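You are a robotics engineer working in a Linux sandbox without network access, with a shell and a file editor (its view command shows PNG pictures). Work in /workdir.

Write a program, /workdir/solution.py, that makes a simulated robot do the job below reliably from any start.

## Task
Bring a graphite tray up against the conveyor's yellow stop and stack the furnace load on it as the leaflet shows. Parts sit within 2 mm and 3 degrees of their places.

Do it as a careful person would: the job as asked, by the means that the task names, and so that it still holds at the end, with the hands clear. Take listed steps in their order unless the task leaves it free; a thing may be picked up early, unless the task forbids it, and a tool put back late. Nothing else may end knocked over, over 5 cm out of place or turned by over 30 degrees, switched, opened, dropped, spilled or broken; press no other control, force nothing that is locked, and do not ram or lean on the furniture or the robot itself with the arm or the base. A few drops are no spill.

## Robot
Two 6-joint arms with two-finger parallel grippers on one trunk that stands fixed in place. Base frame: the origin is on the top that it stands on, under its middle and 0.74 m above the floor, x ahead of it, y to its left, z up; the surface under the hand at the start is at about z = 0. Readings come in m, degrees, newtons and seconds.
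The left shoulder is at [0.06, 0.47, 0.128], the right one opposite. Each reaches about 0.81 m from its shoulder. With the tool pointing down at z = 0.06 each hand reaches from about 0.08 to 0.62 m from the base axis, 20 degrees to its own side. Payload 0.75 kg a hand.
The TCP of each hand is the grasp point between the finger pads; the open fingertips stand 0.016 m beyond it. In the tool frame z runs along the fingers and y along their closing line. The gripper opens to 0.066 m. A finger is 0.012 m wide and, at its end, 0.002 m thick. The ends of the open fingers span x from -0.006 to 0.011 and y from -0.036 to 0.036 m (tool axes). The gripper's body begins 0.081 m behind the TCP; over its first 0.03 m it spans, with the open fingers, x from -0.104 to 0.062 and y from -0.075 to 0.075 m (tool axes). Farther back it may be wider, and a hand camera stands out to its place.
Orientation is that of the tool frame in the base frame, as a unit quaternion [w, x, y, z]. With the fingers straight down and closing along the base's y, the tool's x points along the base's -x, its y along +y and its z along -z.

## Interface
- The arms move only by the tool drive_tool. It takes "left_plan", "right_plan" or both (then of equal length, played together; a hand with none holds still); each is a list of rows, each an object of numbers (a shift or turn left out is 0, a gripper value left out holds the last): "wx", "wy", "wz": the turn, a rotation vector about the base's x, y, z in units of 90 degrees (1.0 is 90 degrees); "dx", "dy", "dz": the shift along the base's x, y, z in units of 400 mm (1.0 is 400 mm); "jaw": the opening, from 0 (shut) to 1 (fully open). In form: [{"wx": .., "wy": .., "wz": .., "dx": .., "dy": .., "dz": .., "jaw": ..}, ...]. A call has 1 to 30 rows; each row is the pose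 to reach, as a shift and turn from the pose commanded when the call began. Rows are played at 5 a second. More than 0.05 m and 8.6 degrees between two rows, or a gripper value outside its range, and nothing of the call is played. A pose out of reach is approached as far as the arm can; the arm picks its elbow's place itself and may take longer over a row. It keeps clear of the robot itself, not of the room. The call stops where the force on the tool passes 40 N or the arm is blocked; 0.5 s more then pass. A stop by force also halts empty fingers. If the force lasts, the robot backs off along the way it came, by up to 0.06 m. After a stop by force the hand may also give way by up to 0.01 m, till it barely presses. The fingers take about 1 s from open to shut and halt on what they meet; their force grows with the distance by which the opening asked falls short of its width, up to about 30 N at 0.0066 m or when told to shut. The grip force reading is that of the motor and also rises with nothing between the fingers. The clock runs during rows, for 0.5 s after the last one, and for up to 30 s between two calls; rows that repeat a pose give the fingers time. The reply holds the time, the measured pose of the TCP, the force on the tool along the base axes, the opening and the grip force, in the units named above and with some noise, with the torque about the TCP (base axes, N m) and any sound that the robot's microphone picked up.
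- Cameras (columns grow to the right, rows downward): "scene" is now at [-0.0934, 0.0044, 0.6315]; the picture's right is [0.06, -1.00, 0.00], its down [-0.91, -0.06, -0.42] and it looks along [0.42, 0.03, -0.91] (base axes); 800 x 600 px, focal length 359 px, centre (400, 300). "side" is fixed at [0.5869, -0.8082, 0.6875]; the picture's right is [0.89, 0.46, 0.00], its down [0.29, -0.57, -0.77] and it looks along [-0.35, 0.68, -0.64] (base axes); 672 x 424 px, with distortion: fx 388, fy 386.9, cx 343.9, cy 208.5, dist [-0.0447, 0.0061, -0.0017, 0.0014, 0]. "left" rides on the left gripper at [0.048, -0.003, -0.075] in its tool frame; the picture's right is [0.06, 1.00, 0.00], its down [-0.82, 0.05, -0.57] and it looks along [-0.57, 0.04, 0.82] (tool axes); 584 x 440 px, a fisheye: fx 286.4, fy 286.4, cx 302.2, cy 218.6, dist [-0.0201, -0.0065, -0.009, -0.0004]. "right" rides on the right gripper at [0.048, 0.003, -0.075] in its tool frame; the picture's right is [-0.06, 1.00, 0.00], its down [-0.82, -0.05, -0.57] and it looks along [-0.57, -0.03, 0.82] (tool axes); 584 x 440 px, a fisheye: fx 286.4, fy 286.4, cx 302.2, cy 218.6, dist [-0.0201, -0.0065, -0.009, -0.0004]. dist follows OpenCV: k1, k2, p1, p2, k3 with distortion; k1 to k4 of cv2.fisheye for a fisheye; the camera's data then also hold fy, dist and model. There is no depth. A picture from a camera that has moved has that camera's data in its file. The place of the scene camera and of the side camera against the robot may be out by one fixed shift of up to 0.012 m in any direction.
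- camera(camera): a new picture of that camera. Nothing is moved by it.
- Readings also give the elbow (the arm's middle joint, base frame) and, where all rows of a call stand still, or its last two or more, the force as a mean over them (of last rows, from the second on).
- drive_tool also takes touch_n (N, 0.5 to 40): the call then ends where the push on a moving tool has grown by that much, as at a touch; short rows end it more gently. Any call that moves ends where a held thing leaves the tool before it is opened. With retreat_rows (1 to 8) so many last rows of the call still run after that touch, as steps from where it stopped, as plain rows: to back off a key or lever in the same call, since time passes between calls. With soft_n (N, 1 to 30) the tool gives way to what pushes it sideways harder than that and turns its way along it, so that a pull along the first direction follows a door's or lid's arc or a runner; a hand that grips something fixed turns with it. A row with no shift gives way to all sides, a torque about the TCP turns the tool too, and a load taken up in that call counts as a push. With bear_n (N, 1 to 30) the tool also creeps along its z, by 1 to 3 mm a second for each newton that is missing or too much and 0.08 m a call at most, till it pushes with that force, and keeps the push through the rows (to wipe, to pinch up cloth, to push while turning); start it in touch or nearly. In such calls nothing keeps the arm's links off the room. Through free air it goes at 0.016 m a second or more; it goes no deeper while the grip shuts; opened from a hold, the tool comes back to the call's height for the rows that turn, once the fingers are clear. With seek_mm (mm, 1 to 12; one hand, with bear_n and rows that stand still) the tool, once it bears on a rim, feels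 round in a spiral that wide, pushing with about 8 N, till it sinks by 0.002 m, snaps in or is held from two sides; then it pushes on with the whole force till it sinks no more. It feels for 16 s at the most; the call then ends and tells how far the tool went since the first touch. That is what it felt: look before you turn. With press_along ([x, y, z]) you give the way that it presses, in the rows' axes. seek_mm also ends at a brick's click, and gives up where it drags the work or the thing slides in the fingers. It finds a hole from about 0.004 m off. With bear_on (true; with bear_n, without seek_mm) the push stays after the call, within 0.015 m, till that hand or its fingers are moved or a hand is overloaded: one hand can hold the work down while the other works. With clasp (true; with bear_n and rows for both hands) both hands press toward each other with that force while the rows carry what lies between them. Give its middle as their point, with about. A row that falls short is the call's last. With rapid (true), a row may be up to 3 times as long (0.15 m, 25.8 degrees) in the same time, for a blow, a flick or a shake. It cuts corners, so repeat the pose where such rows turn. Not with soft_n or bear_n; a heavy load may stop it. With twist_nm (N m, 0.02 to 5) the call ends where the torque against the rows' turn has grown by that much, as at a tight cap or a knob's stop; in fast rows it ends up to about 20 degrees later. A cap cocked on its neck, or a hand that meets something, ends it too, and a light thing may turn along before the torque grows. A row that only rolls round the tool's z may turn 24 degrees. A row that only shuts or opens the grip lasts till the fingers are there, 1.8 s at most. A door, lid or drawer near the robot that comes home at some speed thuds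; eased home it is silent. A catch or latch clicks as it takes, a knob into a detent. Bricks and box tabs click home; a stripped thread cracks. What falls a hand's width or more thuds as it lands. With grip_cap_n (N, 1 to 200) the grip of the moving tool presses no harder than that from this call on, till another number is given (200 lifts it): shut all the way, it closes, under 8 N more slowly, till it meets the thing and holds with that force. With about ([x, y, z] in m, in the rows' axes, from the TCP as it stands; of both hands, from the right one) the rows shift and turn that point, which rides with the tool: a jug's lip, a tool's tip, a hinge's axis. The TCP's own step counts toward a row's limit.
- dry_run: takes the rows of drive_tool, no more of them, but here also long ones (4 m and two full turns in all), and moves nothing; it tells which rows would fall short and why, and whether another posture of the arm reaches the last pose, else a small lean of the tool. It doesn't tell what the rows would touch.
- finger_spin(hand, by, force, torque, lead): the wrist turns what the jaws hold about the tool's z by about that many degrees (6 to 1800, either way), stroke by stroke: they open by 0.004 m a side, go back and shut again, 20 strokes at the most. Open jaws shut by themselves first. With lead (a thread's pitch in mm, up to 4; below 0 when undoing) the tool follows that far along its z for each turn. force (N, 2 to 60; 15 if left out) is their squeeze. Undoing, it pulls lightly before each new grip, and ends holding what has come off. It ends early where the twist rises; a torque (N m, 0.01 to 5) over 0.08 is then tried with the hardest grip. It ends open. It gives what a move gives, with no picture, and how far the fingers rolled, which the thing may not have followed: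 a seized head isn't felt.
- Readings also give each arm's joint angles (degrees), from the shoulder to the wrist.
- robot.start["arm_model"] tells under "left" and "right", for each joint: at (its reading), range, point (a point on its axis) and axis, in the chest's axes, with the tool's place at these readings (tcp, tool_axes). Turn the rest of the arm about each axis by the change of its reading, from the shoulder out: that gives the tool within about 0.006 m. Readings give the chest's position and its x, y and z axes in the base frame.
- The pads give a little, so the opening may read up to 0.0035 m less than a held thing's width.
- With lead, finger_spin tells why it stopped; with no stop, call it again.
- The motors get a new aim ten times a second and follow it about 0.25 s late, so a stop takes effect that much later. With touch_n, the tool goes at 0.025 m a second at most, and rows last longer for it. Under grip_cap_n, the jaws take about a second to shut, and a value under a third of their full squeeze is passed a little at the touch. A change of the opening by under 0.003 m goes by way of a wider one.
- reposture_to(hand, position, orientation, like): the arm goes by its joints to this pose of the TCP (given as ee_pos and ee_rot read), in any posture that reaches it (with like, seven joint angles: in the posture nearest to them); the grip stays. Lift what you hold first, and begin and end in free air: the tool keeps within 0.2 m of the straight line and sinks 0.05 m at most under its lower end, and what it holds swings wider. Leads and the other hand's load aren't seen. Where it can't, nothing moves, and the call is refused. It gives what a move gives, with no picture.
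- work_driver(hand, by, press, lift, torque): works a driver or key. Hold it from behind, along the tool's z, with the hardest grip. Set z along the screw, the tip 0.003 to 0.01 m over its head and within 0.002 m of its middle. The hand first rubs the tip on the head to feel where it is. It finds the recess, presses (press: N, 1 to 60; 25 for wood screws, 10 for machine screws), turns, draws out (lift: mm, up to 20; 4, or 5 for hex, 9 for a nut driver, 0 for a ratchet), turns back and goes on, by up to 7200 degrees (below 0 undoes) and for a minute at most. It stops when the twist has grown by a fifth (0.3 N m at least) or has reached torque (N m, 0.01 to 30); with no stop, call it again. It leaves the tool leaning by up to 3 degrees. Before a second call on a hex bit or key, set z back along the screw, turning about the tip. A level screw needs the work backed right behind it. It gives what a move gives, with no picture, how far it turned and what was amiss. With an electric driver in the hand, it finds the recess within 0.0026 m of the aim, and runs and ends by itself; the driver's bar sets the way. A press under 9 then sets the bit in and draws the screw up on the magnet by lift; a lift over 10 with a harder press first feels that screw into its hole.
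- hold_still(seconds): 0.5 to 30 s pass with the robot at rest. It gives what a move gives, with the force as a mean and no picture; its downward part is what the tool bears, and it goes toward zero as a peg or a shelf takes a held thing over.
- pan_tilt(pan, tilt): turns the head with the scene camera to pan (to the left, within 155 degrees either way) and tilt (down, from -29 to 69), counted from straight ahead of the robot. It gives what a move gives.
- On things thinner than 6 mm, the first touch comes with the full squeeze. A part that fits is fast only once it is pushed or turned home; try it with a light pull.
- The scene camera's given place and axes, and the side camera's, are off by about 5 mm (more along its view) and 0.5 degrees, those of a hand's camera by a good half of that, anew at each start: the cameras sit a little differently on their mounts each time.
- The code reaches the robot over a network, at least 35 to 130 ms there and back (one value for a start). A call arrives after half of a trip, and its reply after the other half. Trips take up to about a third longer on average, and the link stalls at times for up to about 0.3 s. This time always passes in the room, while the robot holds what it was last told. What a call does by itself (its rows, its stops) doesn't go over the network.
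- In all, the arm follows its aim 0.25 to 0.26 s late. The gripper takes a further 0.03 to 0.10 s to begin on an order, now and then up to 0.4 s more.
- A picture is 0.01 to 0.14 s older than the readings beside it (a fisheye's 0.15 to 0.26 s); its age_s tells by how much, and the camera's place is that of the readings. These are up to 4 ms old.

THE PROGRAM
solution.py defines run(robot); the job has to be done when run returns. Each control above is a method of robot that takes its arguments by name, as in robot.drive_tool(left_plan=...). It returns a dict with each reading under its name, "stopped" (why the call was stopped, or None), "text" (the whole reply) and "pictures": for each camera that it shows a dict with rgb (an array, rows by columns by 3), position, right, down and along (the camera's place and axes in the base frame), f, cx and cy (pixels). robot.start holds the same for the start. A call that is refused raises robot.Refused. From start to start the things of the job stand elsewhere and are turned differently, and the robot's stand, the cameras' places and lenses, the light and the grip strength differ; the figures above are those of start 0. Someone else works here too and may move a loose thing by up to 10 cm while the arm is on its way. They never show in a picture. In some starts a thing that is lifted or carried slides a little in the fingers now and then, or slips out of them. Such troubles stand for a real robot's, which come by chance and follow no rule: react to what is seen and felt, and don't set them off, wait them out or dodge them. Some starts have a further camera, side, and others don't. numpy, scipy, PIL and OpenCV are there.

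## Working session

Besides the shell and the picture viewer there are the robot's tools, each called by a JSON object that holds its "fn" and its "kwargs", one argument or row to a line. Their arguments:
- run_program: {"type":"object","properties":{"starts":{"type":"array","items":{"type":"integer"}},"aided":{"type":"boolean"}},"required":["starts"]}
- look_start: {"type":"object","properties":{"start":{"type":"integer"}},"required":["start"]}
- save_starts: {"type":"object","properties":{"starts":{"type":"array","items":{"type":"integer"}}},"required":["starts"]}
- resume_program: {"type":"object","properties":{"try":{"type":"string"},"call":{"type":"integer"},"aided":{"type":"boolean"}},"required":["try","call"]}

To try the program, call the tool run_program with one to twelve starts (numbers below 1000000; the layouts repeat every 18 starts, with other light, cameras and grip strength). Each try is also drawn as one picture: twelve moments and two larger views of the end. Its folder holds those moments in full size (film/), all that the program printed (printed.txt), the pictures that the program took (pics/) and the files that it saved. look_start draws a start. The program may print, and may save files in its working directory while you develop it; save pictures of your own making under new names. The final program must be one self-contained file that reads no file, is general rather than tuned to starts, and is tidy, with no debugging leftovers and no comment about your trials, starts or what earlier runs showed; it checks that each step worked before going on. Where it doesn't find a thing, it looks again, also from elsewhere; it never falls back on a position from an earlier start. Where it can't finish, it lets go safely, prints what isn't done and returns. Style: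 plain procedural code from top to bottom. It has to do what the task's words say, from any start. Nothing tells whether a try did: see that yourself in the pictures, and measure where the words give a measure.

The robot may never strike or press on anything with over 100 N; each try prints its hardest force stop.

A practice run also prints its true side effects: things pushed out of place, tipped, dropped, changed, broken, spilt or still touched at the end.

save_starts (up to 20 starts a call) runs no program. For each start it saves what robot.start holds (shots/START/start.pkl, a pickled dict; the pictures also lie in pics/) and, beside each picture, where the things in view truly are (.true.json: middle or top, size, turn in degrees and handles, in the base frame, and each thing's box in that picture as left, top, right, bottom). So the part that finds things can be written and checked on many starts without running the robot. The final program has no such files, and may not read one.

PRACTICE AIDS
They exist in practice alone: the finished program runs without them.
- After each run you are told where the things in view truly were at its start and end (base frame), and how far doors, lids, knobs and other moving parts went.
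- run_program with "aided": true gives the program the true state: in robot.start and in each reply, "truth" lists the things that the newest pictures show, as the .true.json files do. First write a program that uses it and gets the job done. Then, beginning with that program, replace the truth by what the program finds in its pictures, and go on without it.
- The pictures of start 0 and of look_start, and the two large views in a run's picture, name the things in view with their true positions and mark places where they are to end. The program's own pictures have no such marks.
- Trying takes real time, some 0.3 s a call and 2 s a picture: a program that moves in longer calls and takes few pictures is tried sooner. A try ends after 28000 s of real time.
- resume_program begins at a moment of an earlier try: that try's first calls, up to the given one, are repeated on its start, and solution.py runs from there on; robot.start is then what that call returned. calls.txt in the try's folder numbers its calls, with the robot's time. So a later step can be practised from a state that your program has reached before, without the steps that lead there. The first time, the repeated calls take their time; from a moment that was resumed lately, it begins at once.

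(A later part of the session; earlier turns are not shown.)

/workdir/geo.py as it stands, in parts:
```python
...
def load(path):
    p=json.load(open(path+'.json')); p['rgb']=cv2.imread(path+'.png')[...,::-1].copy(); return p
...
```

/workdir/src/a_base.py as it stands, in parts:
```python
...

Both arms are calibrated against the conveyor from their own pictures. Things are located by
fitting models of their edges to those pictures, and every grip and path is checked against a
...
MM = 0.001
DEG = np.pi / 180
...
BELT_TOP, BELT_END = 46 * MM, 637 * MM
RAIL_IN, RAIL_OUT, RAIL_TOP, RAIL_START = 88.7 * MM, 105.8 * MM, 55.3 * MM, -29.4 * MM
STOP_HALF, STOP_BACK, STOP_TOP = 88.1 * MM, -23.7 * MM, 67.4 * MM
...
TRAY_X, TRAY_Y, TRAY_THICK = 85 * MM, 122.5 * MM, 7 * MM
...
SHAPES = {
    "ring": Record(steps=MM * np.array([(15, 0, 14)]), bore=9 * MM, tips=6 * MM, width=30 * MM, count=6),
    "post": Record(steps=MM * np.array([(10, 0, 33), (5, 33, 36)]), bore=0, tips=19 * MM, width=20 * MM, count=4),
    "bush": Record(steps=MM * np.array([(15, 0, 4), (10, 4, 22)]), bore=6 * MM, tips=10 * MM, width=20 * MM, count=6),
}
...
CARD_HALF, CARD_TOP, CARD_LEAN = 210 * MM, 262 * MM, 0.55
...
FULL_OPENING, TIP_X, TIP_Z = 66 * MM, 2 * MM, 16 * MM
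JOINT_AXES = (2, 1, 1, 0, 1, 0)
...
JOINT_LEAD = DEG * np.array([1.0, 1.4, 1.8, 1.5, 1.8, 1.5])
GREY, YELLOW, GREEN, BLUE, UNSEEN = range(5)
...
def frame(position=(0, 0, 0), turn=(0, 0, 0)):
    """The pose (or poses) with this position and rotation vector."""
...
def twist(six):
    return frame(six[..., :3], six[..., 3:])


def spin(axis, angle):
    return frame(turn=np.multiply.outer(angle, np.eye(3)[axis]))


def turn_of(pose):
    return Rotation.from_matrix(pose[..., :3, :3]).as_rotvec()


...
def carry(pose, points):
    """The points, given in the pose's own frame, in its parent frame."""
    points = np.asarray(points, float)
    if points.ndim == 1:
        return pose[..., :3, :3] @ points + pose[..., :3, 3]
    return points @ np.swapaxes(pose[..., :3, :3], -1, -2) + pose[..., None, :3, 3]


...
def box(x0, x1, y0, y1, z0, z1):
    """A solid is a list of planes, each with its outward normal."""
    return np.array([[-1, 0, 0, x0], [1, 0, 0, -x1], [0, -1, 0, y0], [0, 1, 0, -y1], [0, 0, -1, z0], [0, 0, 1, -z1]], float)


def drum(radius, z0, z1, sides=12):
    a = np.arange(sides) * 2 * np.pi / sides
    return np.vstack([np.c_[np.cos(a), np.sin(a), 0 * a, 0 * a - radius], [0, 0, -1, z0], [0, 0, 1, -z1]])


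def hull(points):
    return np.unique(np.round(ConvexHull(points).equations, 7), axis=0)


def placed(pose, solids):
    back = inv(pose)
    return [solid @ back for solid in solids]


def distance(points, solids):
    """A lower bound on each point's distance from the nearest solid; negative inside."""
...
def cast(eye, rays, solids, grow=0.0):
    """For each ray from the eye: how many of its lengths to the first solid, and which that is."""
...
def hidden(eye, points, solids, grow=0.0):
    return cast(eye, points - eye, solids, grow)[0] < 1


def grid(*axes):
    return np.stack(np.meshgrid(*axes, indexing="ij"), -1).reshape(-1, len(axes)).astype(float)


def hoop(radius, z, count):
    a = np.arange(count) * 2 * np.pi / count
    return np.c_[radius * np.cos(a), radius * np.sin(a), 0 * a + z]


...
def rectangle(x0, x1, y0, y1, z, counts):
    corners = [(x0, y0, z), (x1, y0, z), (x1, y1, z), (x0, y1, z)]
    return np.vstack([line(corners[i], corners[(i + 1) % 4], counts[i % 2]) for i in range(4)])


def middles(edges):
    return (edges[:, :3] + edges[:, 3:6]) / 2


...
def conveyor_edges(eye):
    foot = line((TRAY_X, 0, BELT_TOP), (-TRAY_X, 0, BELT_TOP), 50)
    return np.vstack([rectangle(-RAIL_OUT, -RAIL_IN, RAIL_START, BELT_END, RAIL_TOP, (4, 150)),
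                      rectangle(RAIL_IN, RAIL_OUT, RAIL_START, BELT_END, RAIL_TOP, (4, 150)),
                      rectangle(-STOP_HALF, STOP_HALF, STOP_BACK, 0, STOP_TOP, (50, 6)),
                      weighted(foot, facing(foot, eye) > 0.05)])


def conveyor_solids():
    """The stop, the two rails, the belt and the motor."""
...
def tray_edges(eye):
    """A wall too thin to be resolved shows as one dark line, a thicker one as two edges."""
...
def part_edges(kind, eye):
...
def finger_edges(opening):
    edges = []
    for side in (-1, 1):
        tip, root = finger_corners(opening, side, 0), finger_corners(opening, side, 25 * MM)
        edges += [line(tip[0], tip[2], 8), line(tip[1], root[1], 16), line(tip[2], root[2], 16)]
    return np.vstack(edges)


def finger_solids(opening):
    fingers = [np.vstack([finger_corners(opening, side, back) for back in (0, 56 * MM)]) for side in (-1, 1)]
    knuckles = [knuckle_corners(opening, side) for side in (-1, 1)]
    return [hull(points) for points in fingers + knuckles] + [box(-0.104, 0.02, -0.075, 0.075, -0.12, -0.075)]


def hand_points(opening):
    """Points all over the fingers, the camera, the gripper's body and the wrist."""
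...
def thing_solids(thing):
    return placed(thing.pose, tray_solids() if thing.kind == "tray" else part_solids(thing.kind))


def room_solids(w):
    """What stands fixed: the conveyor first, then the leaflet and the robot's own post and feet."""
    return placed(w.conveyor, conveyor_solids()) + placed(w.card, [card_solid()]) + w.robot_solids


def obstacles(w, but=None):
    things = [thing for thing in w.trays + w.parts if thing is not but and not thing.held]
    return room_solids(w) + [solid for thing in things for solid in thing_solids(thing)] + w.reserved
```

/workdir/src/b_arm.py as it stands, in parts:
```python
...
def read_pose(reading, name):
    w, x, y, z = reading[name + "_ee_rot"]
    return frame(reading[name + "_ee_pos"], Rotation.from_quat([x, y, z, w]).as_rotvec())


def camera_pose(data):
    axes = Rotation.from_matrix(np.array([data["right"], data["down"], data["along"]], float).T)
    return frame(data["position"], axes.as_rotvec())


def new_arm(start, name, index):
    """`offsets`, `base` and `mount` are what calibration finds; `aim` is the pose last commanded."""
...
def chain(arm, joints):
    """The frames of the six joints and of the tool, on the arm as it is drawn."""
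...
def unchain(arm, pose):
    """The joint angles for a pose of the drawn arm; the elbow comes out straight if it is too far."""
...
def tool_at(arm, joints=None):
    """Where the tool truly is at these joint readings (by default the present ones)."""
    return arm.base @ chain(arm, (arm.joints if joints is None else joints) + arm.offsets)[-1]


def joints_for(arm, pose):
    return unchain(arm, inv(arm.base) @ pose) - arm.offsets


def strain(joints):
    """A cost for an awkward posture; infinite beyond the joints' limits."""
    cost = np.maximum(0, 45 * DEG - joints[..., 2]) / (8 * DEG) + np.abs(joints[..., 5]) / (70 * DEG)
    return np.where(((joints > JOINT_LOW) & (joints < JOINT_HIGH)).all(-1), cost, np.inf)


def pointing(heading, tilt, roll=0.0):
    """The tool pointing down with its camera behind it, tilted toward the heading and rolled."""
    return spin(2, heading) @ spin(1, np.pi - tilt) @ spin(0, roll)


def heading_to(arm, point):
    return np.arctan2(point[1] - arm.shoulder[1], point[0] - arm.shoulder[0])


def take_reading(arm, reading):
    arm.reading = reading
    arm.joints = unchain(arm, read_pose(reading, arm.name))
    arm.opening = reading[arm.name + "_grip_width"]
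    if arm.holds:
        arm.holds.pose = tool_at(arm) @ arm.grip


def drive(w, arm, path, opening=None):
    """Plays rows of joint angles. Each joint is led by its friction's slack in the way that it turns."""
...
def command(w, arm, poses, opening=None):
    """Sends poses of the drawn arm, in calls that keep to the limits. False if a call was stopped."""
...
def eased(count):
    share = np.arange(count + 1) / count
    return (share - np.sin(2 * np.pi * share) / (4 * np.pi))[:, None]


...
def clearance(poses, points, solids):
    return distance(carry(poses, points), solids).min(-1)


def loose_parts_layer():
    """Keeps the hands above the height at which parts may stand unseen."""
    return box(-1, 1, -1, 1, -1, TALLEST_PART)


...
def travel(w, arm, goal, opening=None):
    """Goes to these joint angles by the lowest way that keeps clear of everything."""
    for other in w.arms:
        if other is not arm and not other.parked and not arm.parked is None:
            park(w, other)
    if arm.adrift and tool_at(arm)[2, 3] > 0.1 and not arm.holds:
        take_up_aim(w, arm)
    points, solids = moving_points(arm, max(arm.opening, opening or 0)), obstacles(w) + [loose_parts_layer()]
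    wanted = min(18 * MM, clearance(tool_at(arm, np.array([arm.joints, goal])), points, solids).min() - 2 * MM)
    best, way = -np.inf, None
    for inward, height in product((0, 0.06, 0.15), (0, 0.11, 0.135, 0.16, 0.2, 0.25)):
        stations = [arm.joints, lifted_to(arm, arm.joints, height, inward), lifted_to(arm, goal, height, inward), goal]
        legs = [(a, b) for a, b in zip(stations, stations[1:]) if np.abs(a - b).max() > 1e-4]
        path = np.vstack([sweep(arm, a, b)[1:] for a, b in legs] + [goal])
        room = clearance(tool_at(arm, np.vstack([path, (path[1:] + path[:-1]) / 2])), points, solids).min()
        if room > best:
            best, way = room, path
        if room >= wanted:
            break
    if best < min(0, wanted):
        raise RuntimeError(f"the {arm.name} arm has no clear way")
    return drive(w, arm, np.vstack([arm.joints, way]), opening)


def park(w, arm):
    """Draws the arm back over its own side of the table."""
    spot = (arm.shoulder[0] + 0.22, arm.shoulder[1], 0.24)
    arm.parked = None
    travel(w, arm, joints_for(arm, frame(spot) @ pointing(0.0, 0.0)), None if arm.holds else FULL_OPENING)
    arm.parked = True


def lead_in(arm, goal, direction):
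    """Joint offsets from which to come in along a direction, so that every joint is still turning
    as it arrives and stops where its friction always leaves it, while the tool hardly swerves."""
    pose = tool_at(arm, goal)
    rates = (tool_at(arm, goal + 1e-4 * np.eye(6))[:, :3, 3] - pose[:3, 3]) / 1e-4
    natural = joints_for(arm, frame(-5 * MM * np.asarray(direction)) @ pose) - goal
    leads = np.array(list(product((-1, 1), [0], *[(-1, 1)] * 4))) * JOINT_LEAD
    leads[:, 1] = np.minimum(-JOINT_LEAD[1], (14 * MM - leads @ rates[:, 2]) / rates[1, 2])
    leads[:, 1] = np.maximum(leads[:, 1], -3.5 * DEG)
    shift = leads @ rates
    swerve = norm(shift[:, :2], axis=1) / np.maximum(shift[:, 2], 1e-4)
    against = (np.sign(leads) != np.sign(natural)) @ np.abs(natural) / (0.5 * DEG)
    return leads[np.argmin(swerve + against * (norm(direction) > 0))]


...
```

```bash
cd /workdir/src; python - <<'EOF'
s=open('b_arm.py').read()
s=s.replace('''    for other in w.arms:
        if other is not arm and not other.parked and not arm.parked is None:
            park(w, other)
    if arm.adrift''','''    if arm.adrift''')
s=s.replace('''    arm.parked = None
    travel''','''    travel''')
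s=s.replace('''    arm.parked = True

''','''    arm.parked = True


def go(w, arm, goal, opening=None):
    """Travels once the other arm is out of the way."""
    other = w.arms[1 - arm.index]
    if not other.parked:
        park(w, other)
    return travel(w, arm, goal, opening)

''')
i=s.index('def lead_in')
s=s[:i]+'''def lead_in(arm, goal, onward):
    """Joint offsets from which to come in, so that every joint is still turning as it arrives and
    stops where its friction always leaves it, while the tool hardly swerves. If the tool is to move
    on from there, each joint comes in the way that it will go on turning."""
    pose = tool_at(arm, goal)
    rates = (tool_at(arm, goal + 1e-4 * np.eye(6))[:, :3, 3] - pose[:3, 3]) / 1e-4
    natural = goal - joints_for(arm, frame(5 * MM * np.asarray(onward)) @ pose)
    leads = np.array(list(product((-1, 1), [0], *[(-1, 1)] * 4))) * JOINT_LEAD
    leads[:, 1] = np.clip((14 * MM - leads @ rates[:, 2]) / rates[1, 2], -3.5 * DEG, -JOINT_LEAD[1])
    shift = leads @ rates
    swerve = norm(shift[:, :2], axis=1) / np.maximum(shift[:, 2], 1e-4)
    against = (np.sign(leads) != np.sign(natural)) @ np.abs(natural) / (0.5 * DEG)
    return leads[np.argmin(swerve + against)], rates[1]


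def settle(w, arm, goal, tolerance, tries, onward=(0, 0, 0)):
    """Brings the arm to these joint angles from just above, and learns its bias from each miss."""
    lead, fall = lead_in(arm, goal, onward)
    shares = np.array([1, 1, 0.7, 0.45, 0.27, 0.14, 0.06, 0.02, 0, 0])[:, None]
    for _ in range(tries):
        if not drive(w, arm, np.vstack([arm.joints, goal + shares * lead])):
            return False
        miss = tool_at(arm)[:3, 3] - tool_at(arm, goal)[:3, 3]
        aside = norm(miss - fall * miss[2] / fall[2])
        arm.bias += (goal - arm.joints) * (0.9 if aside > 1.2 * MM or abs(miss[2]) > 4 * MM else 0.5)
        if aside < tolerance and abs(miss[2]) < 3 * MM:
            return True
    return False


def dipped(arm, joints, depth):
    """The joint angles with the tool lowered by the shoulder alone."""
    return joints + np.eye(6)[1] * depth / norm(tool_at(arm, joints)[:2, 3] - arm.shoulder[:2])


def dip(w, arm, depth):
    """Lowers the hand by the shoulder alone, so that the other joints stay where they are."""
    start = unchain(arm, arm.aim)
    path = start + eased(int(abs(depth) / (3 * MM)) + 2)[1:] * (dipped(arm, start, depth) - start)
    return command(w, arm, chain(arm, np.vstack([path, path[-1]]))[-1])


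'''
open('b_arm.py','w').write(s)
EOF
cat > c_see.py <<'EOF'
# ---------------------------------------------------------------- pictures

def project(pic, points):
    """The pixels of points in the camera's frame."""
    lens, (x, y, z) = pic.lens, np.moveaxis(points, -1, 0)
    if pic.fisheye:
        off = np.hypot(x, y) + 1e-12
        angle = np.minimum(np.arctan2(off, z), 1.3)
        scale = angle * np.polyval(np.r_[lens["dist"][::-1], 1], angle ** 2) / off
    else:
        scale = 1 / np.maximum(z, 1e-6)
    return np.stack([lens["f"] * x * scale + lens["cx"], lens.get("fy", lens["f"]) * y * scale + lens["cy"]], -1)


def rays(pic, pixels):
    """The directions of pixels in the camera's frame."""
    lens = pic.lens
    flat = (np.asarray(pixels, float) - (lens["cx"], lens["cy"])) / (lens["f"], lens.get("fy", lens["f"]))
    off = norm(flat, axis=-1, keepdims=True) + 1e-12
    angle = off if pic.fisheye else np.arctan(off)
    for _ in range(5 * pic.fisheye):
        angle = off / np.polyval(np.r_[lens["dist"][::-1], 1], np.minimum(angle, 1.3) ** 2)
    return np.concatenate([flat / off * np.sin(angle), np.cos(angle)], -1)


def look_up(image, pixels, outside):
    column, row = np.moveaxis(np.round(pixels).astype(int), -1, 0)
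    inside = (column >= 0) & (column < image.shape[1]) & (row >= 0) & (row < image.shape[0])
    return np.where(inside, image[row * inside, column * inside], outside)


def pixels_of(pic, points):
    return project(pic, carry(inv(pic.pose), points))


def covered(pic, pose, solids, grow):
    """The pixels in which these solids show, from a camera at this pose."""
    rows, columns = pic.rgb.shape[:2]
    hit = cast(pose[:3, 3], pic.rays @ pose[:3, :3].T, solids, grow)[1] >= 0
    return cv2.resize(hit.reshape(rows // 4, columns // 4).astype(np.uint8), (columns, rows), interpolation=cv2.INTER_NEAREST) > 0


def develop(data, arm=None):
    """A picture with its camera's pose, a softened copy, and a colour class for each pixel."""
    pic = Record(rgb=np.asarray(data["rgb"]), lens=data, fisheye=data.get("model") == "fisheye", arm=arm, pose=camera_pose(data))
    rows, columns = pic.rgb.shape[:2]
    pic.rays = rays(pic, grid(np.arange(rows // 4), np.arange(columns // 4))[:, ::-1] * 4 + 1.5)
    pic.soft = cv2.GaussianBlur(pic.rgb.astype(np.float32), (0, 0), 0.6)
    red, green, blue = np.moveaxis(cv2.GaussianBlur(pic.soft, (0, 0), 0.8), -1, 0)
    total = red + green + blue + 30
    greenness = (green - np.maximum(red, blue)) / total
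    pic.classes = np.select([greenness > 0.04, (np.minimum(red, green) - blue) / total > 0.12,
                             ((blue - red) / total > 0.11) & (greenness < 0.02)], [GREEN, YELLOW, BLUE], GREY).astype(np.uint8)
    pic.inside = np.zeros((rows, columns), bool)
    pic.inside[5:-5, 5:-5] = True
    if arm:
        pic.joints, pic.opening = arm.joints, arm.opening
        pic.pose = tool_at(arm) @ arm.mount
        pic.inside &= np.hypot(*np.meshgrid(np.arange(columns) - data["cx"], np.arange(rows) - data["cy"])) < 279
        pic.classes[covered(pic, arm.mount, finger_solids(arm.opening), 3.5 * MM)] = UNSEEN
    pic.classes[~pic.inside] = UNSEEN
    return pic


def search(score, spread, rounds=8):
    """The best-scoring vector, sought by repeated sampling from a shrinking cloud."""
    random, best = np.random.default_rng(0), np.zeros(len(spread))
    for _ in range(rounds):
        trials = random.multivariate_normal(best, spread, 200)
        elite = trials[np.argsort(-score(trials))[:20]]
        best, spread = elite.mean(0), 0.7 * np.cov(elite.T) + 0.3 * spread
    return best


def edge_peaks(pic, pixels, normals, dark, reach):
    """The four strongest edges (or dark lines) across each pixel: their offsets and strengths."""
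    offsets = np.arange(-reach - 2, reach + 2.1, 0.5)
    profile = 0
    for along in (-1.2, 0, 1.2):
        spots = ((pixels + along * normals[:, ::-1] * (1, -1))[:, None] + offsets[:, None] * normals[:, None]).astype(np.float32)
        profile = profile + cv2.remap(pic.soft, spots[..., 0], spots[..., 1], cv2.INTER_CUBIC, borderMode=cv2.BORDER_REPLICATE) / 3
    light = profile.mean(2)
    jump = np.sqrt(((profile[:, 5:-3] - profile[:, 3:-5]) ** 2).mean(2))
    dent = 0.7 * np.minimum(light[:, 8:], light[:, :-8]) + 0.3 * np.maximum(light[:, 8:], light[:, :-8]) - light[:, 4:-4]
    response = np.where(dark[:, None], dent, jump)
    before, here, after = response[:, :-2], response[:, 1:-1], response[:, 2:]
    where = offsets[5:-5] + 0.25 * (before - after) / np.minimum(before - 2 * here + after, -1e-6)
    height = np.where((here > before) & (here >= after) & (here > 0), here, 0)
    best = np.argsort(-height, 1)[:, :4]
    height = np.take_along_axis(height, best, 1)
    return np.take_along_axis(where, best, 1), height ** 2 / (height ** 2 + 9) * np.sqrt(height / (height[:, :1] + 1e-6))


def track(pic, bodies, poses_at, state, spread, scales):
    """Fits edge models to the picture. `poses_at(state)` puts each body in the camera's frame, the
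    state is held to zero by `spread`, and edges are matched ever more narrowly by `scales` (pixels).
    Gives the state, the picture's information on it, and each body's matched and shown edge length."""
    def pixels_at(state, points):
        return project(pic, np.vstack([carry(pose, p) for pose, p in zip(poses_at(state), points)]))

    def across(state):
        return ((pixels_at(state, points) - pixels) * normals).sum(1)

    edges, points = np.vstack(bodies), [middles(body) for body in bodies]
    if not len(edges):
        return state, np.zeros_like(spread), np.zeros(len(bodies)), np.zeros(len(bodies))
    pixels = pixels_at(state, points)
    run = pixels_at(state, [body[:, 3:6] for body in bodies]) - pixels_at(state, [body[:, :3] for body in bodies])
    length = norm(run, axis=1) + 1e-9
    normals = run[:, ::-1] * (1, -1) / length[:, None]
    shown = edges[:, 7] * np.minimum(1, length / 3) * look_up(pic.inside, pixels, False)
    offsets, strengths = edge_peaks(pic, pixels, normals, edges[:, 6] > 0, max(3, round(2.2 * scales[0])))
    slope = np.stack([across(state + nudge) / 1e-6 for nudge in 1e-6 * np.eye(len(state))], 1)
    prior = inv(spread)
    for scale in np.repeat(scales, 3):
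        misses = offsets - across(state)[:, None]
        votes = strengths * np.exp(-0.5 * (misses / scale) ** 2)
        total = votes.sum(1)
        weight = shown * total / (total + 0.15) / max(0.6 * scale, 0.6) ** 2
        information = slope.T @ (slope * weight[:, None])
        pull = slope.T @ (weight * (votes * misses).sum(1) / (total + 1e-9))
        state = state + np.linalg.solve(information + prior, pull - prior @ state)
    matched = shown * (strengths * np.exp(-0.5 * (offsets - across(state)[:, None]) ** 2)).max(1)
    owner = np.repeat(np.arange(len(bodies)), [len(body) for body in bodies])
    return state, information, np.bincount(owner, matched, len(bodies)), np.bincount(owner, shown, len(bodies))


def in_sight(pic, camera, pose, edges, solids, farthest=0.42):
    """Those edges of a body that the camera can see past the fingers and the solids."""
    points = carry(pose, middles(edges))
    local = carry(inv(camera), points)
    keep = (edges[:, 7] > 0) & (norm(local, axis=1) < farthest) & (look_up(pic.classes, project(pic, local), UNSEEN) != UNSEEN)
    keep[keep] = ~hidden(camera[:3, 3], points[keep], solids, -0.3 * MM)
    return edges[keep]


# ---------------------------------------------------------------- calibration against the conveyor
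# One covariance, w.doubt, covers both arms (joint offsets, camera mount, base) and both trays.

def arm_doubt():
    return np.r_[DEG * np.array([1.5, 0.5, 0.5, 4, 2.5, 4]), MM * np.array([2.5, 2.5, 4]), [0.4 * DEG] * 3,
                 MM * np.array([12, 12, 3]), DEG * np.array([0.3, 0.3, 1])]


def renew_doubt(w, first, sigmas):
    rows = slice(first, first + len(sigmas))
    w.doubt[rows, :] = w.doubt[:, rows] = 0
    w.doubt[rows, rows] = np.diag(np.square(sigmas))


def doubt_tray(w, tray, shift, turn, lift=0.05 * MM, lean=0.02 * DEG):
    renew_doubt(w, 36 + 6 * tray.index, [shift, shift, lift, lean, lean, turn])


def camera_link(arm, joints):
    """How the camera, its mount and the two trays move with each calibrated quantity."""
    link, first = np.zeros((24, 48)), 18 * arm.index
    frames = [arm.base @ f for f in chain(arm, joints + arm.offsets)]
    camera = frames[-1] @ arm.mount
    axes = [(f[:3, axis], f[:3, 3]) for f, axis in zip(frames, JOINT_AXES)] + [(axis, arm.shoulder) for axis in np.eye(3)]
    for column, (axis, point) in zip([0, 1, 2, 3, 4, 5, 15, 16, 17], axes):
        link[:6, first + column] = np.r_[np.cross(axis, camera[:3, 3] - point) @ camera[:3, :3], axis @ camera[:3, :3]]
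    link[:3, first + 12:first + 15] = camera[:3, :3].T
    link[:6, first + 6:first + 12] = link[6:12, first + 6:first + 12] = np.eye(6)
    link[12:, 36:] = np.eye(12)
    return link


def correct(w, change):
    for arm, part in zip(w.arms, change[:36].reshape(2, 18)):
        arm.offsets = arm.offsets + part[:6]
        arm.mount = arm.mount @ twist(part[6:12])
        arm.base = frame(arm.shoulder) @ twist(part[12:]) @ frame(-arm.shoulder) @ arm.base
    for tray in w.trays:
        tray.pose = tray.pose @ twist(change[36 + 6 * tray.index:][:6])


def align_colours(w, pic, camera, spread):
    """A rough correction of the camera's pose that lays the conveyor's colours over the picture's."""
    directions = pic.rays[::11] @ camera[:3, :3].T
    depth, which = cast(camera[:3, 3], directions, placed(w.conveyor, conveyor_solids()[:4]) + [box(-2, 2, -2, 2, -1, 0)])
    near = (depth < 0.5) & (look_up(pic.classes, project(pic, pic.rays[::11]), UNSEEN) != UNSEEN)
    points, which = camera[:3, 3] + directions[near] * depth[near, None], which[near]
    x, y, z = carry(inv(w.conveyor), points).T
    keep = (np.abs(x) < 0.15) & (y > -0.12) & (y < BELT_END) & (np.isin(which, (0, 3, 4)) | (z > RAIL_TOP - MM))
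    agreement = np.array([(-2, 3, -2, -2, 1), (1, -2, -1, -1, 0.4), (1, -2, -1, -1, 0.4), (0.6, -2, 1, -1, 0.4), (-0.5, -2, -1, 1, 0.4)])
    return search(lambda trials: agreement[which[keep], look_up(
        pic.classes, project(pic, carry(inv(camera @ twist(trials)), points[keep])), UNSEEN)].sum(1), spread)


def fit_scene(w, pic):
    """Fits the conveyor, the trays and the fingers to a hand's picture and refines the calibration.
    Leaves in pic.trays the pose of each tray that was found, as the calibrated arm would reach it."""
    arm = pic.arm
    camera, link = tool_at(arm, pic.joints) @ arm.mount, camera_link(arm, pic.joints)
    loaded = 4 if arm.holds and arm.holds.kind == "tray" else 1
    noise = np.repeat([0.35 * MM * loaded, 0.1 * DEG * loaded, 0.2 * MM, 0.1 * DEG] + [0.1 * MM, 0.04 * DEG] * 2, 3)
    spread = link @ w.doubt @ link.T + np.diag(noise ** 2)
    solids = obstacles(w) + (thing_solids(arm.holds) if arm.holds else [])
    fingers = finger_edges(pic.opening)[:0 if arm.holds else None]
    trays, state = list(w.trays), np.zeros(24)
    pic.pose, pic.trays, pic.fitted = camera, {}, False

    def poses_at(state):
        back = inv(camera @ twist(state[:6]))
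        return ([back @ w.conveyor, inv(arm.mount @ twist(state[6:12]))]
                + [back @ tray.pose @ twist(state[12 + 6 * tray.index:][:6]) for tray in trays])

    if np.trace(spread[3:6, 3:6]) > DEG ** 2:
        state[:6] = align_colours(w, pic, camera, 1.5 * spread[:6, :6])
        state = spread[:, :6] @ np.linalg.solve(spread[:6, :6], state[:6])
    for scales in ([6, 4, 2.5], [3, 2, 1.3], [1.3, 0.9])[int(np.diag(spread)[np.arange(24) % 6 < 3].max() < (1.5 * MM) ** 2):]:
        here = camera @ twist(state[:6])
        poses = [here @ pose for pose in poses_at(state)]
        eyes = [carry(inv(pose), here[:3, 3]) for pose in poses]
        bodies = [in_sight(pic, here, poses[0], conveyor_edges(eyes[0]), solids), fingers]
        bodies += [in_sight(pic, here, pose, tray_edges(eye), solids, 0.33) for pose, eye in zip(poses[2:], eyes[2:])]
        state, information, matched, shown = track(pic, bodies, poses_at, state, spread, scales)
        if scales[0] == 3:
            trays = [tray for tray, m, s in zip(trays, matched[2:], shown[2:]) if s > 20 and m > 0.35 * s]
    pic.matched, pic.shown = matched, shown
    if shown.sum() - shown[1] < 60 or matched.sum() - matched[1] < 0.55 * (shown.sum() - shown[1]):
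        return
    gain = w.doubt @ link.T
    seen = poses_at(state)[2:]
    correct(w, gain @ np.linalg.solve(spread, state))
    w.doubt -= gain @ np.linalg.solve(np.eye(24) + information @ spread, information) @ gain.T
    w.doubt = (w.doubt + w.doubt.T) / 2
    pic.pose, pic.fitted = tool_at(arm, pic.joints) @ arm.mount, True
    pic.trays = {tray.index: pic.pose @ pose for tray, pose, m, s in zip(trays, seen, matched[2:], shown[2:]) if s > 60 and m > 0.5 * s}


def photo(w, arm):
    pic = develop(w.robot.camera(camera=arm.name)["pictures"][arm.name], arm)
    held_tray = arm.holds if arm.holds and arm.holds.kind == "tray" else None
    if held_tray:
        doubt_tray(w, held_tray, 2 * MM, DEG, 2 * MM, 1.5 * DEG)
    fit_scene(w, pic)
    if held_tray and held_tray.index in pic.trays:
        arm.grip = inv(tool_at(arm)) @ pic.trays[held_tray.index]
    take_reading(arm, arm.reading)
    return pic


def view_of(w, arm, point, span, turn=0.0, tilt=-15 * DEG):
    """Joint angles from which the hand's camera sees the point, as near as can be to this distance,
    this turn away from the arm's own heading and this tilt; and the cost of that view."""
    options = grid(DEG * np.arange(-150, 151, 15), DEG * np.arange(-30, 46, 7.5), span + np.array([-0.04, 0, 0.04, 0.09]))
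    sight = np.array([TIP_X, 0, TIP_Z]) - arm.mount[:3, 3]
    poses = frame(point) @ pointing(heading_to(arm, point) + options[:, 0], options[:, 1])
    poses = poses @ frame(-arm.mount[:3, 3] - options[:, 2:] * sight / norm(sight))
    joints = joints_for(arm, poses)
    costs = 0.3 * strain(joints) + np.abs(options - (turn, tilt, span)) @ (1 / (45 * DEG), 1 / (15 * DEG), 1 / 0.04)
    solids, points = obstacles(w) + [loose_parts_layer()], hand_points(FULL_OPENING)
    around, screens = hoop(14 * MM, 0, 6) + point, room_solids(w)
    around = around[distance(around, screens) > 0]
    best, found = np.inf, None
    for i in np.argsort(costs):
        if costs[i] >= best:
            break
        cost = costs[i] + 1.5 * hidden((poses[i] @ arm.mount)[:3, 3], around, screens).sum()
        if cost < best and clearance(poses[i], points, solids) > 22 * MM:
            best, found = cost, joints[i]
    return best, found


def look_at(w, arms, point, span, turn=0.0, tilt=-15 * DEG):
    """A picture of the point by whichever of these arms has the better view, or None."""
    views = [view_of(w, arm, point, span, turn, tilt) + (arm,) for arm in arms]
    _, joints, arm = min(views, key=lambda view: view[0] + 1.5 * view[2].parked)
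    if joints is None:
        return None
    go(w, arm, joints, None if arm.holds else FULL_OPENING)
    return photo(w, arm)


def sight_conveyor(pic):
    """The conveyor's rough pose: a yellow bar of the stop's size with green belt on one side."""
    cell = 4 * MM
    spots = grid(np.arange(-0.1, 0.8, cell), np.arange(-0.7, 0.7, cell), [STOP_TOP - 0.01])
    classes = look_up(pic.classes, pixels_of(pic, spots), UNSEEN)
    count, blobs = cv2.connectedComponents((classes == YELLOW).reshape(round(0.9 / cell), -1).astype(np.uint8))
    across = np.linspace(-0.08, 0.08, 9)
    marks = [(YELLOW, grid(across, (-0.02, -0.012, -0.004), [STOP_TOP])), (YELLOW, grid(across, (STOP_BACK, 0), [0.058])),
             (GREEN, grid(across, (0.02, 0.03, 0.04), [BELT_TOP])),
             (GREY, grid((-0.097, 0.097), np.arange(0, 0.5, 0.02), [RAIL_TOP])),
             (BLUE, grid((-0.15, 0.15), np.arange(-0.05, 0.45, 0.02), [0]))]

    def agreement(poses):
        return sum((look_up(pic.classes, pixels_of(pic, carry(poses, points)), UNSEEN) == colour).mean(-1) for colour, points in marks)

    best, found = 3.0, None
    for blob in range(1, count):
        cells = spots[blobs.ravel() == blob, :2]
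        if 100 < len(cells) < 2500:
            along = np.linalg.eigh(np.cov(cells.T))[1][:, 1]
            for side in (0, np.pi):
                guess = frame(np.r_[cells.mean(0), 0], (0, 0, np.arctan2(along[1], along[0]) + side)) @ frame((0, 0.02, 0))
                pose = guess @ planar(search(lambda trials: agreement(guess @ planar(trials)), np.diag([0.012, 0.02, 4 * DEG]) ** 2))
                if agreement(pose) > best:
                    best, found = agreement(pose), pose
    return found


def planar(three):
    return twist(three @ np.eye(6)[[0, 1, 5]])


def find_conveyor(w):
    """Looks with the scene camera, and failing that with each hand from several places."""
    for arm, spot in [(None, None)] * 2 + list(product(w.arms, [(0.3, -0.1, 0), (0.3, 0.1, 0), (0.3, -0.3, 0), (0.3, 0.3, 0)])):
        if arm:
            joints = view_of(w, arm, spot, 0.38, tilt=0.0)[1]
            if joints is None:
                continue
            go(w, arm, joints)
        name = arm.name if arm else "scene"
        pose = sight_conveyor(develop(w.robot.camera(camera=name)["pictures"][name], arm))
        if pose is not None:
            w.conveyor, w.card = pose, pose @ frame((RAIL_OUT + 0.02, 0.19, 0))
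            return
    raise RuntimeError("the conveyor was not found")


def find_trays(w, pics):
    """Finds the trays that are not yet known as stretches of the belt that show no green."""
    stations = np.arange(0, BELT_END, 2 * MM)
    green, seen = np.zeros(len(stations)), np.zeros(len(stations))
    for pic in pics:
        spots = carry(w.conveyor, grid(np.linspace(-0.06, 0.06, 13), stations, [BELT_TOP + 3 * MM]))
        classes = look_up(pic.classes, pixels_of(pic, spots), UNSEEN)
        weight = (classes != UNSEEN) * ((pic.pose[2, 3] - BELT_TOP) / norm(spots - pic.pose[:3, 3], axis=1)) ** 6
        green += (weight * (classes == GREEN)).reshape(13, -1).sum(0)
        seen += weight.reshape(13, -1).sum(0)
    green, known = green / (seen + 1e-9), seen > 0.3
    centres = stations[(stations > TRAY_Y - 4 * MM) & (stations < BELT_END - TRAY_Y)]
    off = np.abs(stations - centres[:, None])
    on, beside = (off < TRAY_Y) & known, (off > TRAY_Y) & (off < TRAY_Y + 14 * MM) & known
    scores = ((beside * green).sum(1) - (on * green).sum(1)) / 14 - (on.sum(1) < 90)
    for index in {0, 1} - {tray.index for tray in w.trays}:
        for tray in w.trays:
            scores[np.abs(centres - carry(inv(w.conveyor), tray.pose[:3, 3])[1]) < 2 * TRAY_Y - 6 * MM] = -1
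        if scores.max() > 0.1:
            pose = w.conveyor @ frame((0, centres[np.argmax(scores)], BELT_TOP + TRAY_THICK))
            w.trays.append(Record(kind="tray", index=index, pose=pose, held=False))
            doubt_tray(w, w.trays[-1], 4 * MM, DEG)


def find_card(w, pics):
    """Locates the leaflet as a rectangle that is brighter in red than what is around it."""
    slant = np.hypot(1, CARD_LEAN)
    outline = rectangle(0, CARD_TOP * slant, -CARD_HALF, CARD_HALF, 0, (14, 20))
    outward = np.cross(outline[:, 3:6] - outline[:, :3], (0, 0, 1))
    outward /= norm(outward, axis=1, keepdims=True)
    plane = spin(1, -np.arctan2(1, CARD_LEAN))
    strips = [np.vstack([carry(plane, middles(outline) + side * width * outward) for width in (0.005, 0.015, 0.035)]) for side in (-1, 1)]
    reds = [np.where((pic.classes == UNSEEN) | covered(pic, pic.pose, placed(w.conveyor, conveyor_solids()), 2 * MM),
                     np.nan, np.log(pic.soft[..., 0] + 10)) for pic in pics]
    guess = w.conveyor @ frame((RAIL_OUT + 0.08, 0.19, 0))

    def contrast(trials):
        total = 0
        for pic, red in zip(pics, reds):
            inner, outer = (look_up(red, pixels_of(pic, carry(guess @ planar(trials), strip)), np.nan) for strip in strips)
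            total = total + np.nansum(np.clip(inner - outer, -0.5, 0.8), -1)
        return total

    found = search(contrast, np.diag([0.04, 0.06, 8 * DEG]) ** 2, 10)
    if contrast(found) > 30:
        w.card = guess @ planar(found)
    return contrast(found) > 30


def calibrate(w, arm, views):
    """Looks at the conveyor from several sides, then fits all those pictures again with what they taught."""
    pics = []
    for _ in range(2):
        for along, span, turn, tilt in views:
            pics.append(look_at(w, [arm], carry(w.conveyor, (0, along, BELT_TOP + 0.02)), span, turn * DEG, tilt * DEG))
        pics = [pic for pic in pics if pic]
        for pic in pics:
            fit_scene(w, pic)
        find_trays(w, [pic for pic in pics if pic.fitted])
        if sum(pic.fitted for pic in pics) >= len(views) - 1:
            renew_doubt(w, 18 * arm.index, arm_doubt())
            for pic in pics:
                fit_scene(w, pic)
            return pics
        arm.offsets, arm.base = np.zeros(6), np.eye(4)
        renew_doubt(w, 18 * arm.index, arm_doubt())
        pics, views = [], [(along + 0.02, span + 0.04, -turn, tilt - 7) for along, span, turn, tilt in views]
    raise RuntimeError(f"the {arm.name} arm could not be calibrated")


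# ---------------------------------------------------------------- finding the parts

def fit_part(w, pic, kind, pose, sigmas, but=None):
    """Fits a part from a first guess, within these errors of x, y, z and lean. Gives its pose, the
    share of its edges that are in sight, and how well those match."""
    spread, state = np.diag(np.square(sigmas + sigmas[-1:])), np.zeros(5)
    solids = [solid for solid in obstacles(w, but) if distance([pose[:3, 3]], [solid])[0] < 0.12]
    back, span = inv(pic.pose), norm(pose[:3, 3] - pic.pose[:3, 3])
    wide = np.clip(max(sigmas[:2]) / span * pic.lens["f"], 1.3, 5)

    def poses_at(state):
        return [back @ pose @ twist(np.r_[state, 0])]

    for scales in ([wide, (wide + 1.3) / 2, 1.3], [1.3, 0.9]):
        here = pic.pose @ poses_at(state)[0]
        edges = part_edges(kind, carry(inv(here), pic.pose[:3, 3]))
        body = in_sight(pic, pic.pose, here, edges, solids)
        state, _, matched, shown = track(pic, [body], poses_at, state, spread, scales)
    return Record(kind=kind, pose=pic.pose @ poses_at(state)[0], sight=len(body) / len(edges), span=span,
                  match=matched[0] / (shown[0] + 1e-9), evidence=matched[0] - 0.5 * shown[0])


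def on_table(pic, pixels, height):
    directions = rays(pic, pixels) @ pic.pose[:3, :3].T
    return pic.pose[:3, 3] + directions * ((height - pic.pose[2, 3]) / np.minimum(directions[..., 2], -0.05))[..., None]


def match_outline(pic, evidence, kind, pose):
    """Slides a part's outline over the evidence (+1 not table, -1 table); gives the best pose and its score."""
    centre = carry(pose, (0, 0, SHAPES[kind].steps[-1, 2] / 2))
    per_mm = pic.lens["f"] * MM / norm(centre - pic.pose[:3, 3])
    half, reach = int(30 * per_mm), int(20 * per_mm)
    corner = np.round(pixels_of(pic, centre)).astype(int) - half
    outline = np.zeros((2 * half + 1, 2 * half + 1), np.uint8)
    for radius, bottom, top in SHAPES[kind].steps:
        corners = pixels_of(pic, carry(pose, np.vstack([hoop(radius, z, 24) for z in (bottom, top)]))) - corner
        cv2.fillConvexPoly(outline, cv2.convexHull(np.round(corners * 8).astype(np.int32)), 1, shift=3)
    halo = cv2.dilate(outline, cv2.getStructuringElement(cv2.MORPH_ELLIPSE, (2 * int(5 * per_mm) + 1,) * 2)) - outline
    template = (outline / outline.sum() - halo / halo.sum()).astype(np.float32) / 2
    size = 2 * (half + reach) + 1
    window = cv2.warpAffine(evidence, np.c_[np.eye(2), reach - corner], (size, size))
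    _, score, _, at = cv2.minMaxLoc(cv2.matchTemplate(window, template, cv2.TM_CCORR))
    moved = on_table(pic, pixels_of(pic, centre) + at - reach, centre[2])
    return frame(moved - centre) @ pose, score


def identify(w, pic, evidence, spot):
    """The kind of part that best explains a patch at this spot of the table, or None."""
    fits = []
    for kind in SHAPES:
        pose, outline = match_outline(pic, evidence, kind, frame((spot[0], spot[1], 0)))
        if outline > 0.25:
            fits.append(fit_part(w, pic, kind, pose, [2 * MM, 2 * MM, MM, 0.2 * DEG]))
            fits[-1].outline = outline
    fits = [fit for fit in fits if fit.sight > 0.5 and fit.match > 0.5]
    return max(fits, key=lambda fit: fit.match + fit.outline, default=None)


def open_view(w, pic, points):
    """Which points of the table the picture shows well enough to find a part there."""
    reach = points - pic.pose[:3, 3]
    good = (norm(reach, axis=1) < 0.4) & (-reach[:, 2] > 0.6 * norm(reach, axis=1))
    for corner in hoop(15 * MM, 0, 4):
        good &= look_up(pic.classes, pixels_of(pic, points + corner), UNSEEN) != UNSEEN
    good[good] = ~hidden(pic.pose[:3, 3], points[good], room_solids(w))
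    return good


def note_parts(w, pic):
    """Brings the list of loose parts up to date with what the picture shows of the table."""
    loose = [part for part in w.parts if not part.held and not part.place and part.pose[2, 3] < 0.01]
    centres = np.array([carry(part.pose, (0, 0, 0.01)) for part in loose]).reshape(-1, 3)
    doubted = [part for part, shown, centre in zip(loose, open_view(w, pic, centres), centres)
               if shown and norm(centre - pic.pose[:3, 3]) < max(0.25, part.span)]
    w.parts = [part for part in w.parts if not any(part is other for other in doubted)]
    things = [solid for part in w.parts for solid in thing_solids(part) if norm(part.pose[:3, 3] - pic.pose[:3, 3]) < 0.45]
    evidence = np.where(pic.classes == BLUE, -1, 1).astype(np.float32)
    evidence[(pic.classes == UNSEEN) | covered(pic, pic.pose, room_solids(w) + things, 1.5 * MM)] = 0
    cell = 3 * MM
    steps = np.arange(-110, 111) * cell
    spots = grid(pic.pose[0, 3] + steps, pic.pose[1, 3] + steps, [0.01])
    plan = look_up(evidence, pixels_of(pic, spots), 0).reshape(len(steps), -1).astype(np.float32)
    blob = cv2.GaussianBlur(plan, (0, 0), 3) - cv2.GaussianBlur(plan, (0, 0), 9)
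    peaks = np.flatnonzero((blob > 0.35) & (blob == cv2.dilate(blob, np.ones((9, 9)))) & (cv2.GaussianBlur(plan, (0, 0), 3) > -0.2))
    peaks = peaks[open_view(w, pic, spots[peaks])]
    for spot in [part.pose[:3, 3] for part in doubted] + list(spots[peaks[np.argsort(-blob.ravel()[peaks])]]):
        if any(norm(part.pose[:2, 3] - spot[:2]) < 20 * MM for part in w.parts if not part.held and part.pose[2, 3] < 0.01):
            continue
        fit = identify(w, pic, evidence, spot)
        if fit is None or any(norm(part.pose[:3, 3] - fit.pose[:3, 3]) < 19 * MM for part in w.parts):
            continue
        same = [part for part in doubted if norm(part.pose[:2, 3] - fit.pose[:2, 3]) < 10 * MM]
        part = same[0] if same else Record(span=np.inf, held=False, place=None, moves=0, failures=0)
        if fit.span < 1.3 * part.span or norm(part.pose[:2, 3] - fit.pose[:2, 3]) > 4 * MM:
            part.kind, part.pose, part.span = fit.kind, fit.pose, fit.span
        w.parts.append(part)


def seek_parts(w, centre, enough, span=0.28):
    """Looks over the table, outward from a centre, until enough is found or all has been seen."""
    cells = grid(np.arange(-0.02, 0.68, 0.02), np.arange(-0.58, 0.59, 0.02), [0.01])
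    reach = np.min([norm(cells[:, :2] - arm.shoulder[:2], axis=1) for arm in w.arms], 0)
    cells = cells[(reach < 0.69) & (distance(cells, room_solids(w)) > 10 * MM)]
    while len(cells) and not enough():
        worth = np.exp(-norm(cells[:, :2] - centre[:2], axis=1) / 0.2)
        target = np.argmax((norm(cells[:, None] - cells, axis=2) < 0.1) @ worth)
        pic = look_at(w, w.arms, cells[target], span)
        done = norm(cells - cells[target], axis=1) < 0.03
        if pic:
            note_parts(w, pic)
            done |= open_view(w, pic, cells)
        cells = cells[~done]
    return enough()


EOF
cat > d_job.py <<'EOF'
# ---------------------------------------------------------------- the job

def new_world(robot):
    start = robot.start
    w = Record(robot=robot, arms=[new_arm(start, "left", 0), new_arm(start, "right", 1)], trays=[], parts=[], reserved=[],
               conveyor=frame((0, 0, -1)), card=frame((0, 0, -1)), doubt=np.eye(48) * 1e-10)
    head = np.array(start["pictures"]["scene"]["position"], float)
    w.robot_solids = [drum(0.055, 0, 0.06), drum(0.042, 0, 0.14),
                      hull(np.vstack([hoop(0.035, 0, 8) + end for end in ((0, 0, 0.1), head)]))]
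    for arm in w.arms:
        w.robot_solids += placed(frame(arm.shoulder * (1, 1, 0)), [drum(0.105, 0, 0.02), drum(0.075, 0, 0.18)])
        renew_doubt(w, 18 * arm.index, arm_doubt())
    return w


def get_bearings(w):
    left, right = w.arms
    for arm in w.arms:
        park(w, arm)
    find_conveyor(w)
    pics = calibrate(w, left, [(0.04, 0.28, 0, -7), (0.06, 0.21, 50, -7), (0.08, 0.21, -40, 7), (0.3, 0.24, 30, -22), (0.5, 0.24, -60, -15)])
    pics += calibrate(w, right, [(0.04, 0.28, 0, -7), (0.06, 0.21, -50, -7), (0.08, 0.21, 40, 7), (0.0, 0.19, 90, -15)])
    for arm in (right, left):
        pics.append(look_at(w, [arm], carry(w.card, (0.03, 0, 0.1)), 0.3, -heading_to(arm, w.card[:3, 3]), 22 * DEG))
        if find_card(w, [pic for pic in pics if pic and pic.fitted]):
            break
EOF
cat > ../build.sh <<'EOF'
cd /workdir; cat src/a_base.py src/b_arm.py src/c_see.py src/d_job.py > main.py
EOF
cat > ../dbg.py <<'EOF'
"""Development wrapper: records replies so that a run can be replayed offline."""
import pickle, time, sys, os, traceback, numpy as np, cv2
class Tap:
    def __init__(s, robot):
        s._r=robot; s.start=robot.start; s.Refused=robot.Refused; s.n=0; s.t=0; s.f=open('calls.pkl','wb'); s._put('start',{},robot.start); s.truth=robot.start.get('truth')
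    def _put(s,name,kw,r):
        r=dict(r)
        if r.get('pictures'): r['pictures']={k:{**p,'rgb':cv2.imencode('.png',np.asarray(p['rgb']))[1]} for k,p in r['pictures'].items()}
        pickle.dump((name,kw,r),s.f); s.f.flush()
    def __getattr__(s,name):
        def call(**kw):
            r=getattr(s._r,name)(**kw); s.n+=1; s.t=r.get('t',s.t); s.truth=r.get('truth',s.truth); s._put(name,kw,r); return r
        return call
def calls(folder):
    f=open(folder+'/calls.pkl','rb')
    while True:
        try: name,kw,r=pickle.load(f)
        except Exception: return
        if r.get('pictures'): r['pictures']={k:{**p,'rgb':cv2.imdecode(p['rgb'],1)} for k,p in r['pictures'].items()}
        yield name,kw,r
class End(BaseException): pass
class Replay:
    class Refused(Exception): pass
    def __init__(s,folder):
        s.it=calls(folder); s.start=next(s.it)[2]; s.n=0; s.t=0; s.truth=s.start.get('truth')
    def __getattr__(s,name):
        def call(**kw):
            try: n,k,r=next(s.it)
            except StopIteration: raise End('end')
            if n!=name: raise End(f'diverged at {s.n}: {name} vs {n}')
            s.n+=1; s.t=r.get('t',s.t); s.truth=r.get('truth',s.truth); return r
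        return call
EOF
cat > ../trace.py <<'EOF'
EOF
rm ../trace.py
cat > ../hooks.py <<'EOF'
"""Development prints, patched over the program's functions."""
import numpy as np, time
np.set_printoptions(suppress=True,precision=2,linewidth=200)
def install(M,robot):
    def wrap(name,after):
        f=getattr(M,name,None)
        if f is None: return
        def g(*a,**k):
            r=f(*a,**k); after(r,*a,**k); return r
        setattr(M,name,g)
    def P(*a): print(f'[{robot.n} {robot.t:.0f}s cpu{time.process_time():.0f}]',*a,flush=True)
    M.P=P
    def fs(r,w,pic):
        if not hasattr(pic,'n'): pic.n=robot.n
        P('scene',pic.n,pic.arm.name,pic.fitted,'match',pic.matched/(pic.shown+1e-9),pic.shown.astype(int),{k:(M.inv(w.conveyor)@v)[:3,3]*1000 for k,v in pic.trays.items()})
    wrap('fit_scene',fs)
    def cal(r,w,arm,v): P('CAL',arm.name,np.degrees(arm.offsets),'mount',arm.mount[:3,3]*1000,'base',(M.carry(arm.base,arm.shoulder)-arm.shoulder)*1000,np.degrees(M.turn_of(arm.base)),'sd',np.sqrt(np.diag(w.doubt))[18*arm.index:][[6,7,8,12,13,14]]*1000)
    wrap('calibrate',cal)
    wrap('find_conveyor',lambda r,w:P('conveyor',w.conveyor[:3,3]*1000,np.degrees(M.turn_of(w.conveyor))))
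    wrap('find_card',lambda r,w,p:P('card',r,w.card[:3,3]*1000,np.degrees(M.turn_of(w.card))))
    wrap('note_parts',lambda r,w,p:P('parts',''.join(sorted(q.kind[0] for q in w.parts))))
    def tv(r,w,arm,goal,o=None): P('travel',arm.name,M.tool_at(arm,goal)[:3,3]*1000,'q',np.degrees(goal).round(),'miss',np.degrees(arm.joints-goal))
    wrap('travel',tv)
EOF
cd ..; sh build.sh; cat > tmp/t1.py <<'EOF'
import sys; sys.path.insert(0,'.')
import pickle, time
from main import *
np.set_printoptions(suppress=True,precision=3,linewidth=200)
for s in range(36):
    st=pickle.load(open(f'shots/{s}/start.pkl','rb'))
    w=new_world(Record(start=st))
    if s<2:
        for a in w.arms: print(np.degrees(a.joints),np.abs(tool_at(a)-read_pose(st,a.name)).max(),a.links)
    t=time.time(); p=sight_conveyor(develop(st['pictures']['scene']))
    print(s,None if p is None else (p[:2,3],round(np.degrees(turn_of(p))[2],1)),round(time.time()-t,2))
EOF
OMP_NUM_THREADS=1 python tmp/t1.py
```

```text
[-63.085 -43.979  25.153   0.063 109.696 -62.721] 2.220446049250313e-16 (0, np.float64(0.3058420834352264), np.float64(0.3000736076365264), 0, np.float64(0.19972894131797722), 0)
[ 26.771 -98.67   90.694   0.001  98.745  26.542] 3.3306690738754696e-16 (0, np.float64(0.30588144762309466), np.float64(0.2998978826200679), 0, np.float64(0.19971767573252), 0)
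0 (array([ 0.309, -0.096]), np.float64(-0.1)) 0.13
[ -0.203 -82.694  82.351   0.112  91.146  -0.201] 2.220446049250313e-16 (0, np.float64(0.3058836053141783), np.float64(0.3000058832756451), 0, np.float64(0.1997200290406548), 0)
[ 12.242 -78.951  76.973   0.169  92.763  12.134] 3.3306690738754696e-16 (0, np.float64(0.3059126345870664), np.float64(0.30000008333332173), 0, np.float64(0.19981964367899366), 0)
1 (array([ 0.307, -0.098]), np.float64(-0.2)) 0.11
2 (array([ 0.292, -0.083]), np.float64(1.9)) 0.11
3 None 0.11
4 (array([ 0.297, -0.058]), np.float64(0.8)) 0.12
5 (array([ 0.299, -0.155]), np.float64(2.0)) 0.19
6 (array([ 0.304, -0.02 ]), np.float64(2.7)) 0.12
7 (array([ 0.309, -0.094]), np.float64(-0.3)) 0.13
8 (array([ 0.313, -0.086]), np.float64(-0.8)) 0.11
9 (array([ 0.292, -0.093]), np.float64(-0.0)) 0.12
10 (array([ 0.311, -0.051]), np.float64(-0.5)) 0.11
11 (array([ 0.303, -0.091]), np.float64(0.6)) 0.12
12 (array([ 0.306, -0.103]), np.float64(-0.2)) 0.11
13 None 0.18
14 (array([ 0.304, -0.1  ]), np.float64(1.2)) 0.11
15 (array([ 0.303, -0.096]), np.float64(0.3)) 0.11
16 (array([ 0.304, -0.135]), np.float64(0.6)) 0.11
17 None 0.11
18 (array([ 0.296, -0.101]), np.float64(0.1)) 0.11
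19 (array([ 0.302, -0.088]), np.float64(-0.9)) 0.11
20 (array([ 0.303, -0.101]), np.float64(0.2)) 0.12
21 None 0.03
22 (array([ 0.3  , -0.047]), np.float64(0.6)) 0.11
23 (array([ 0.272, -0.131]), np.float64(-5.8)) 0.11
24 (array([ 0.314, -0.033]), np.float64(0.8)) 0.11
25 (array([ 0.3 , -0.11]), np.float64(1.0)) 0.11
26 (array([ 0.307, -0.083]), np.float64(0.8)) 0.11
27 (array([ 0.3  , -0.092]), np.float64(-0.6)) 0.11
28 (array([ 0.318, -0.026]), np.float64(0.5)) 0.11
29 (array([ 0.298, -0.098]), np.float64(-0.1)) 0.11
30 (array([ 0.292, -0.098]), np.float64(0.0)) 0.11
31 (array([ 0.307, -0.112]), np.float64(-0.9)) 0.11
32 (array([ 0.302, -0.078]), np.float64(1.6)) 0.11
33 (array([ 0.305, -0.093]), np.float64(0.2)) 0.11
34 None 0.2
35 (array([ 0.31 , -0.103]), np.float64(-0.3)) 0.12
```

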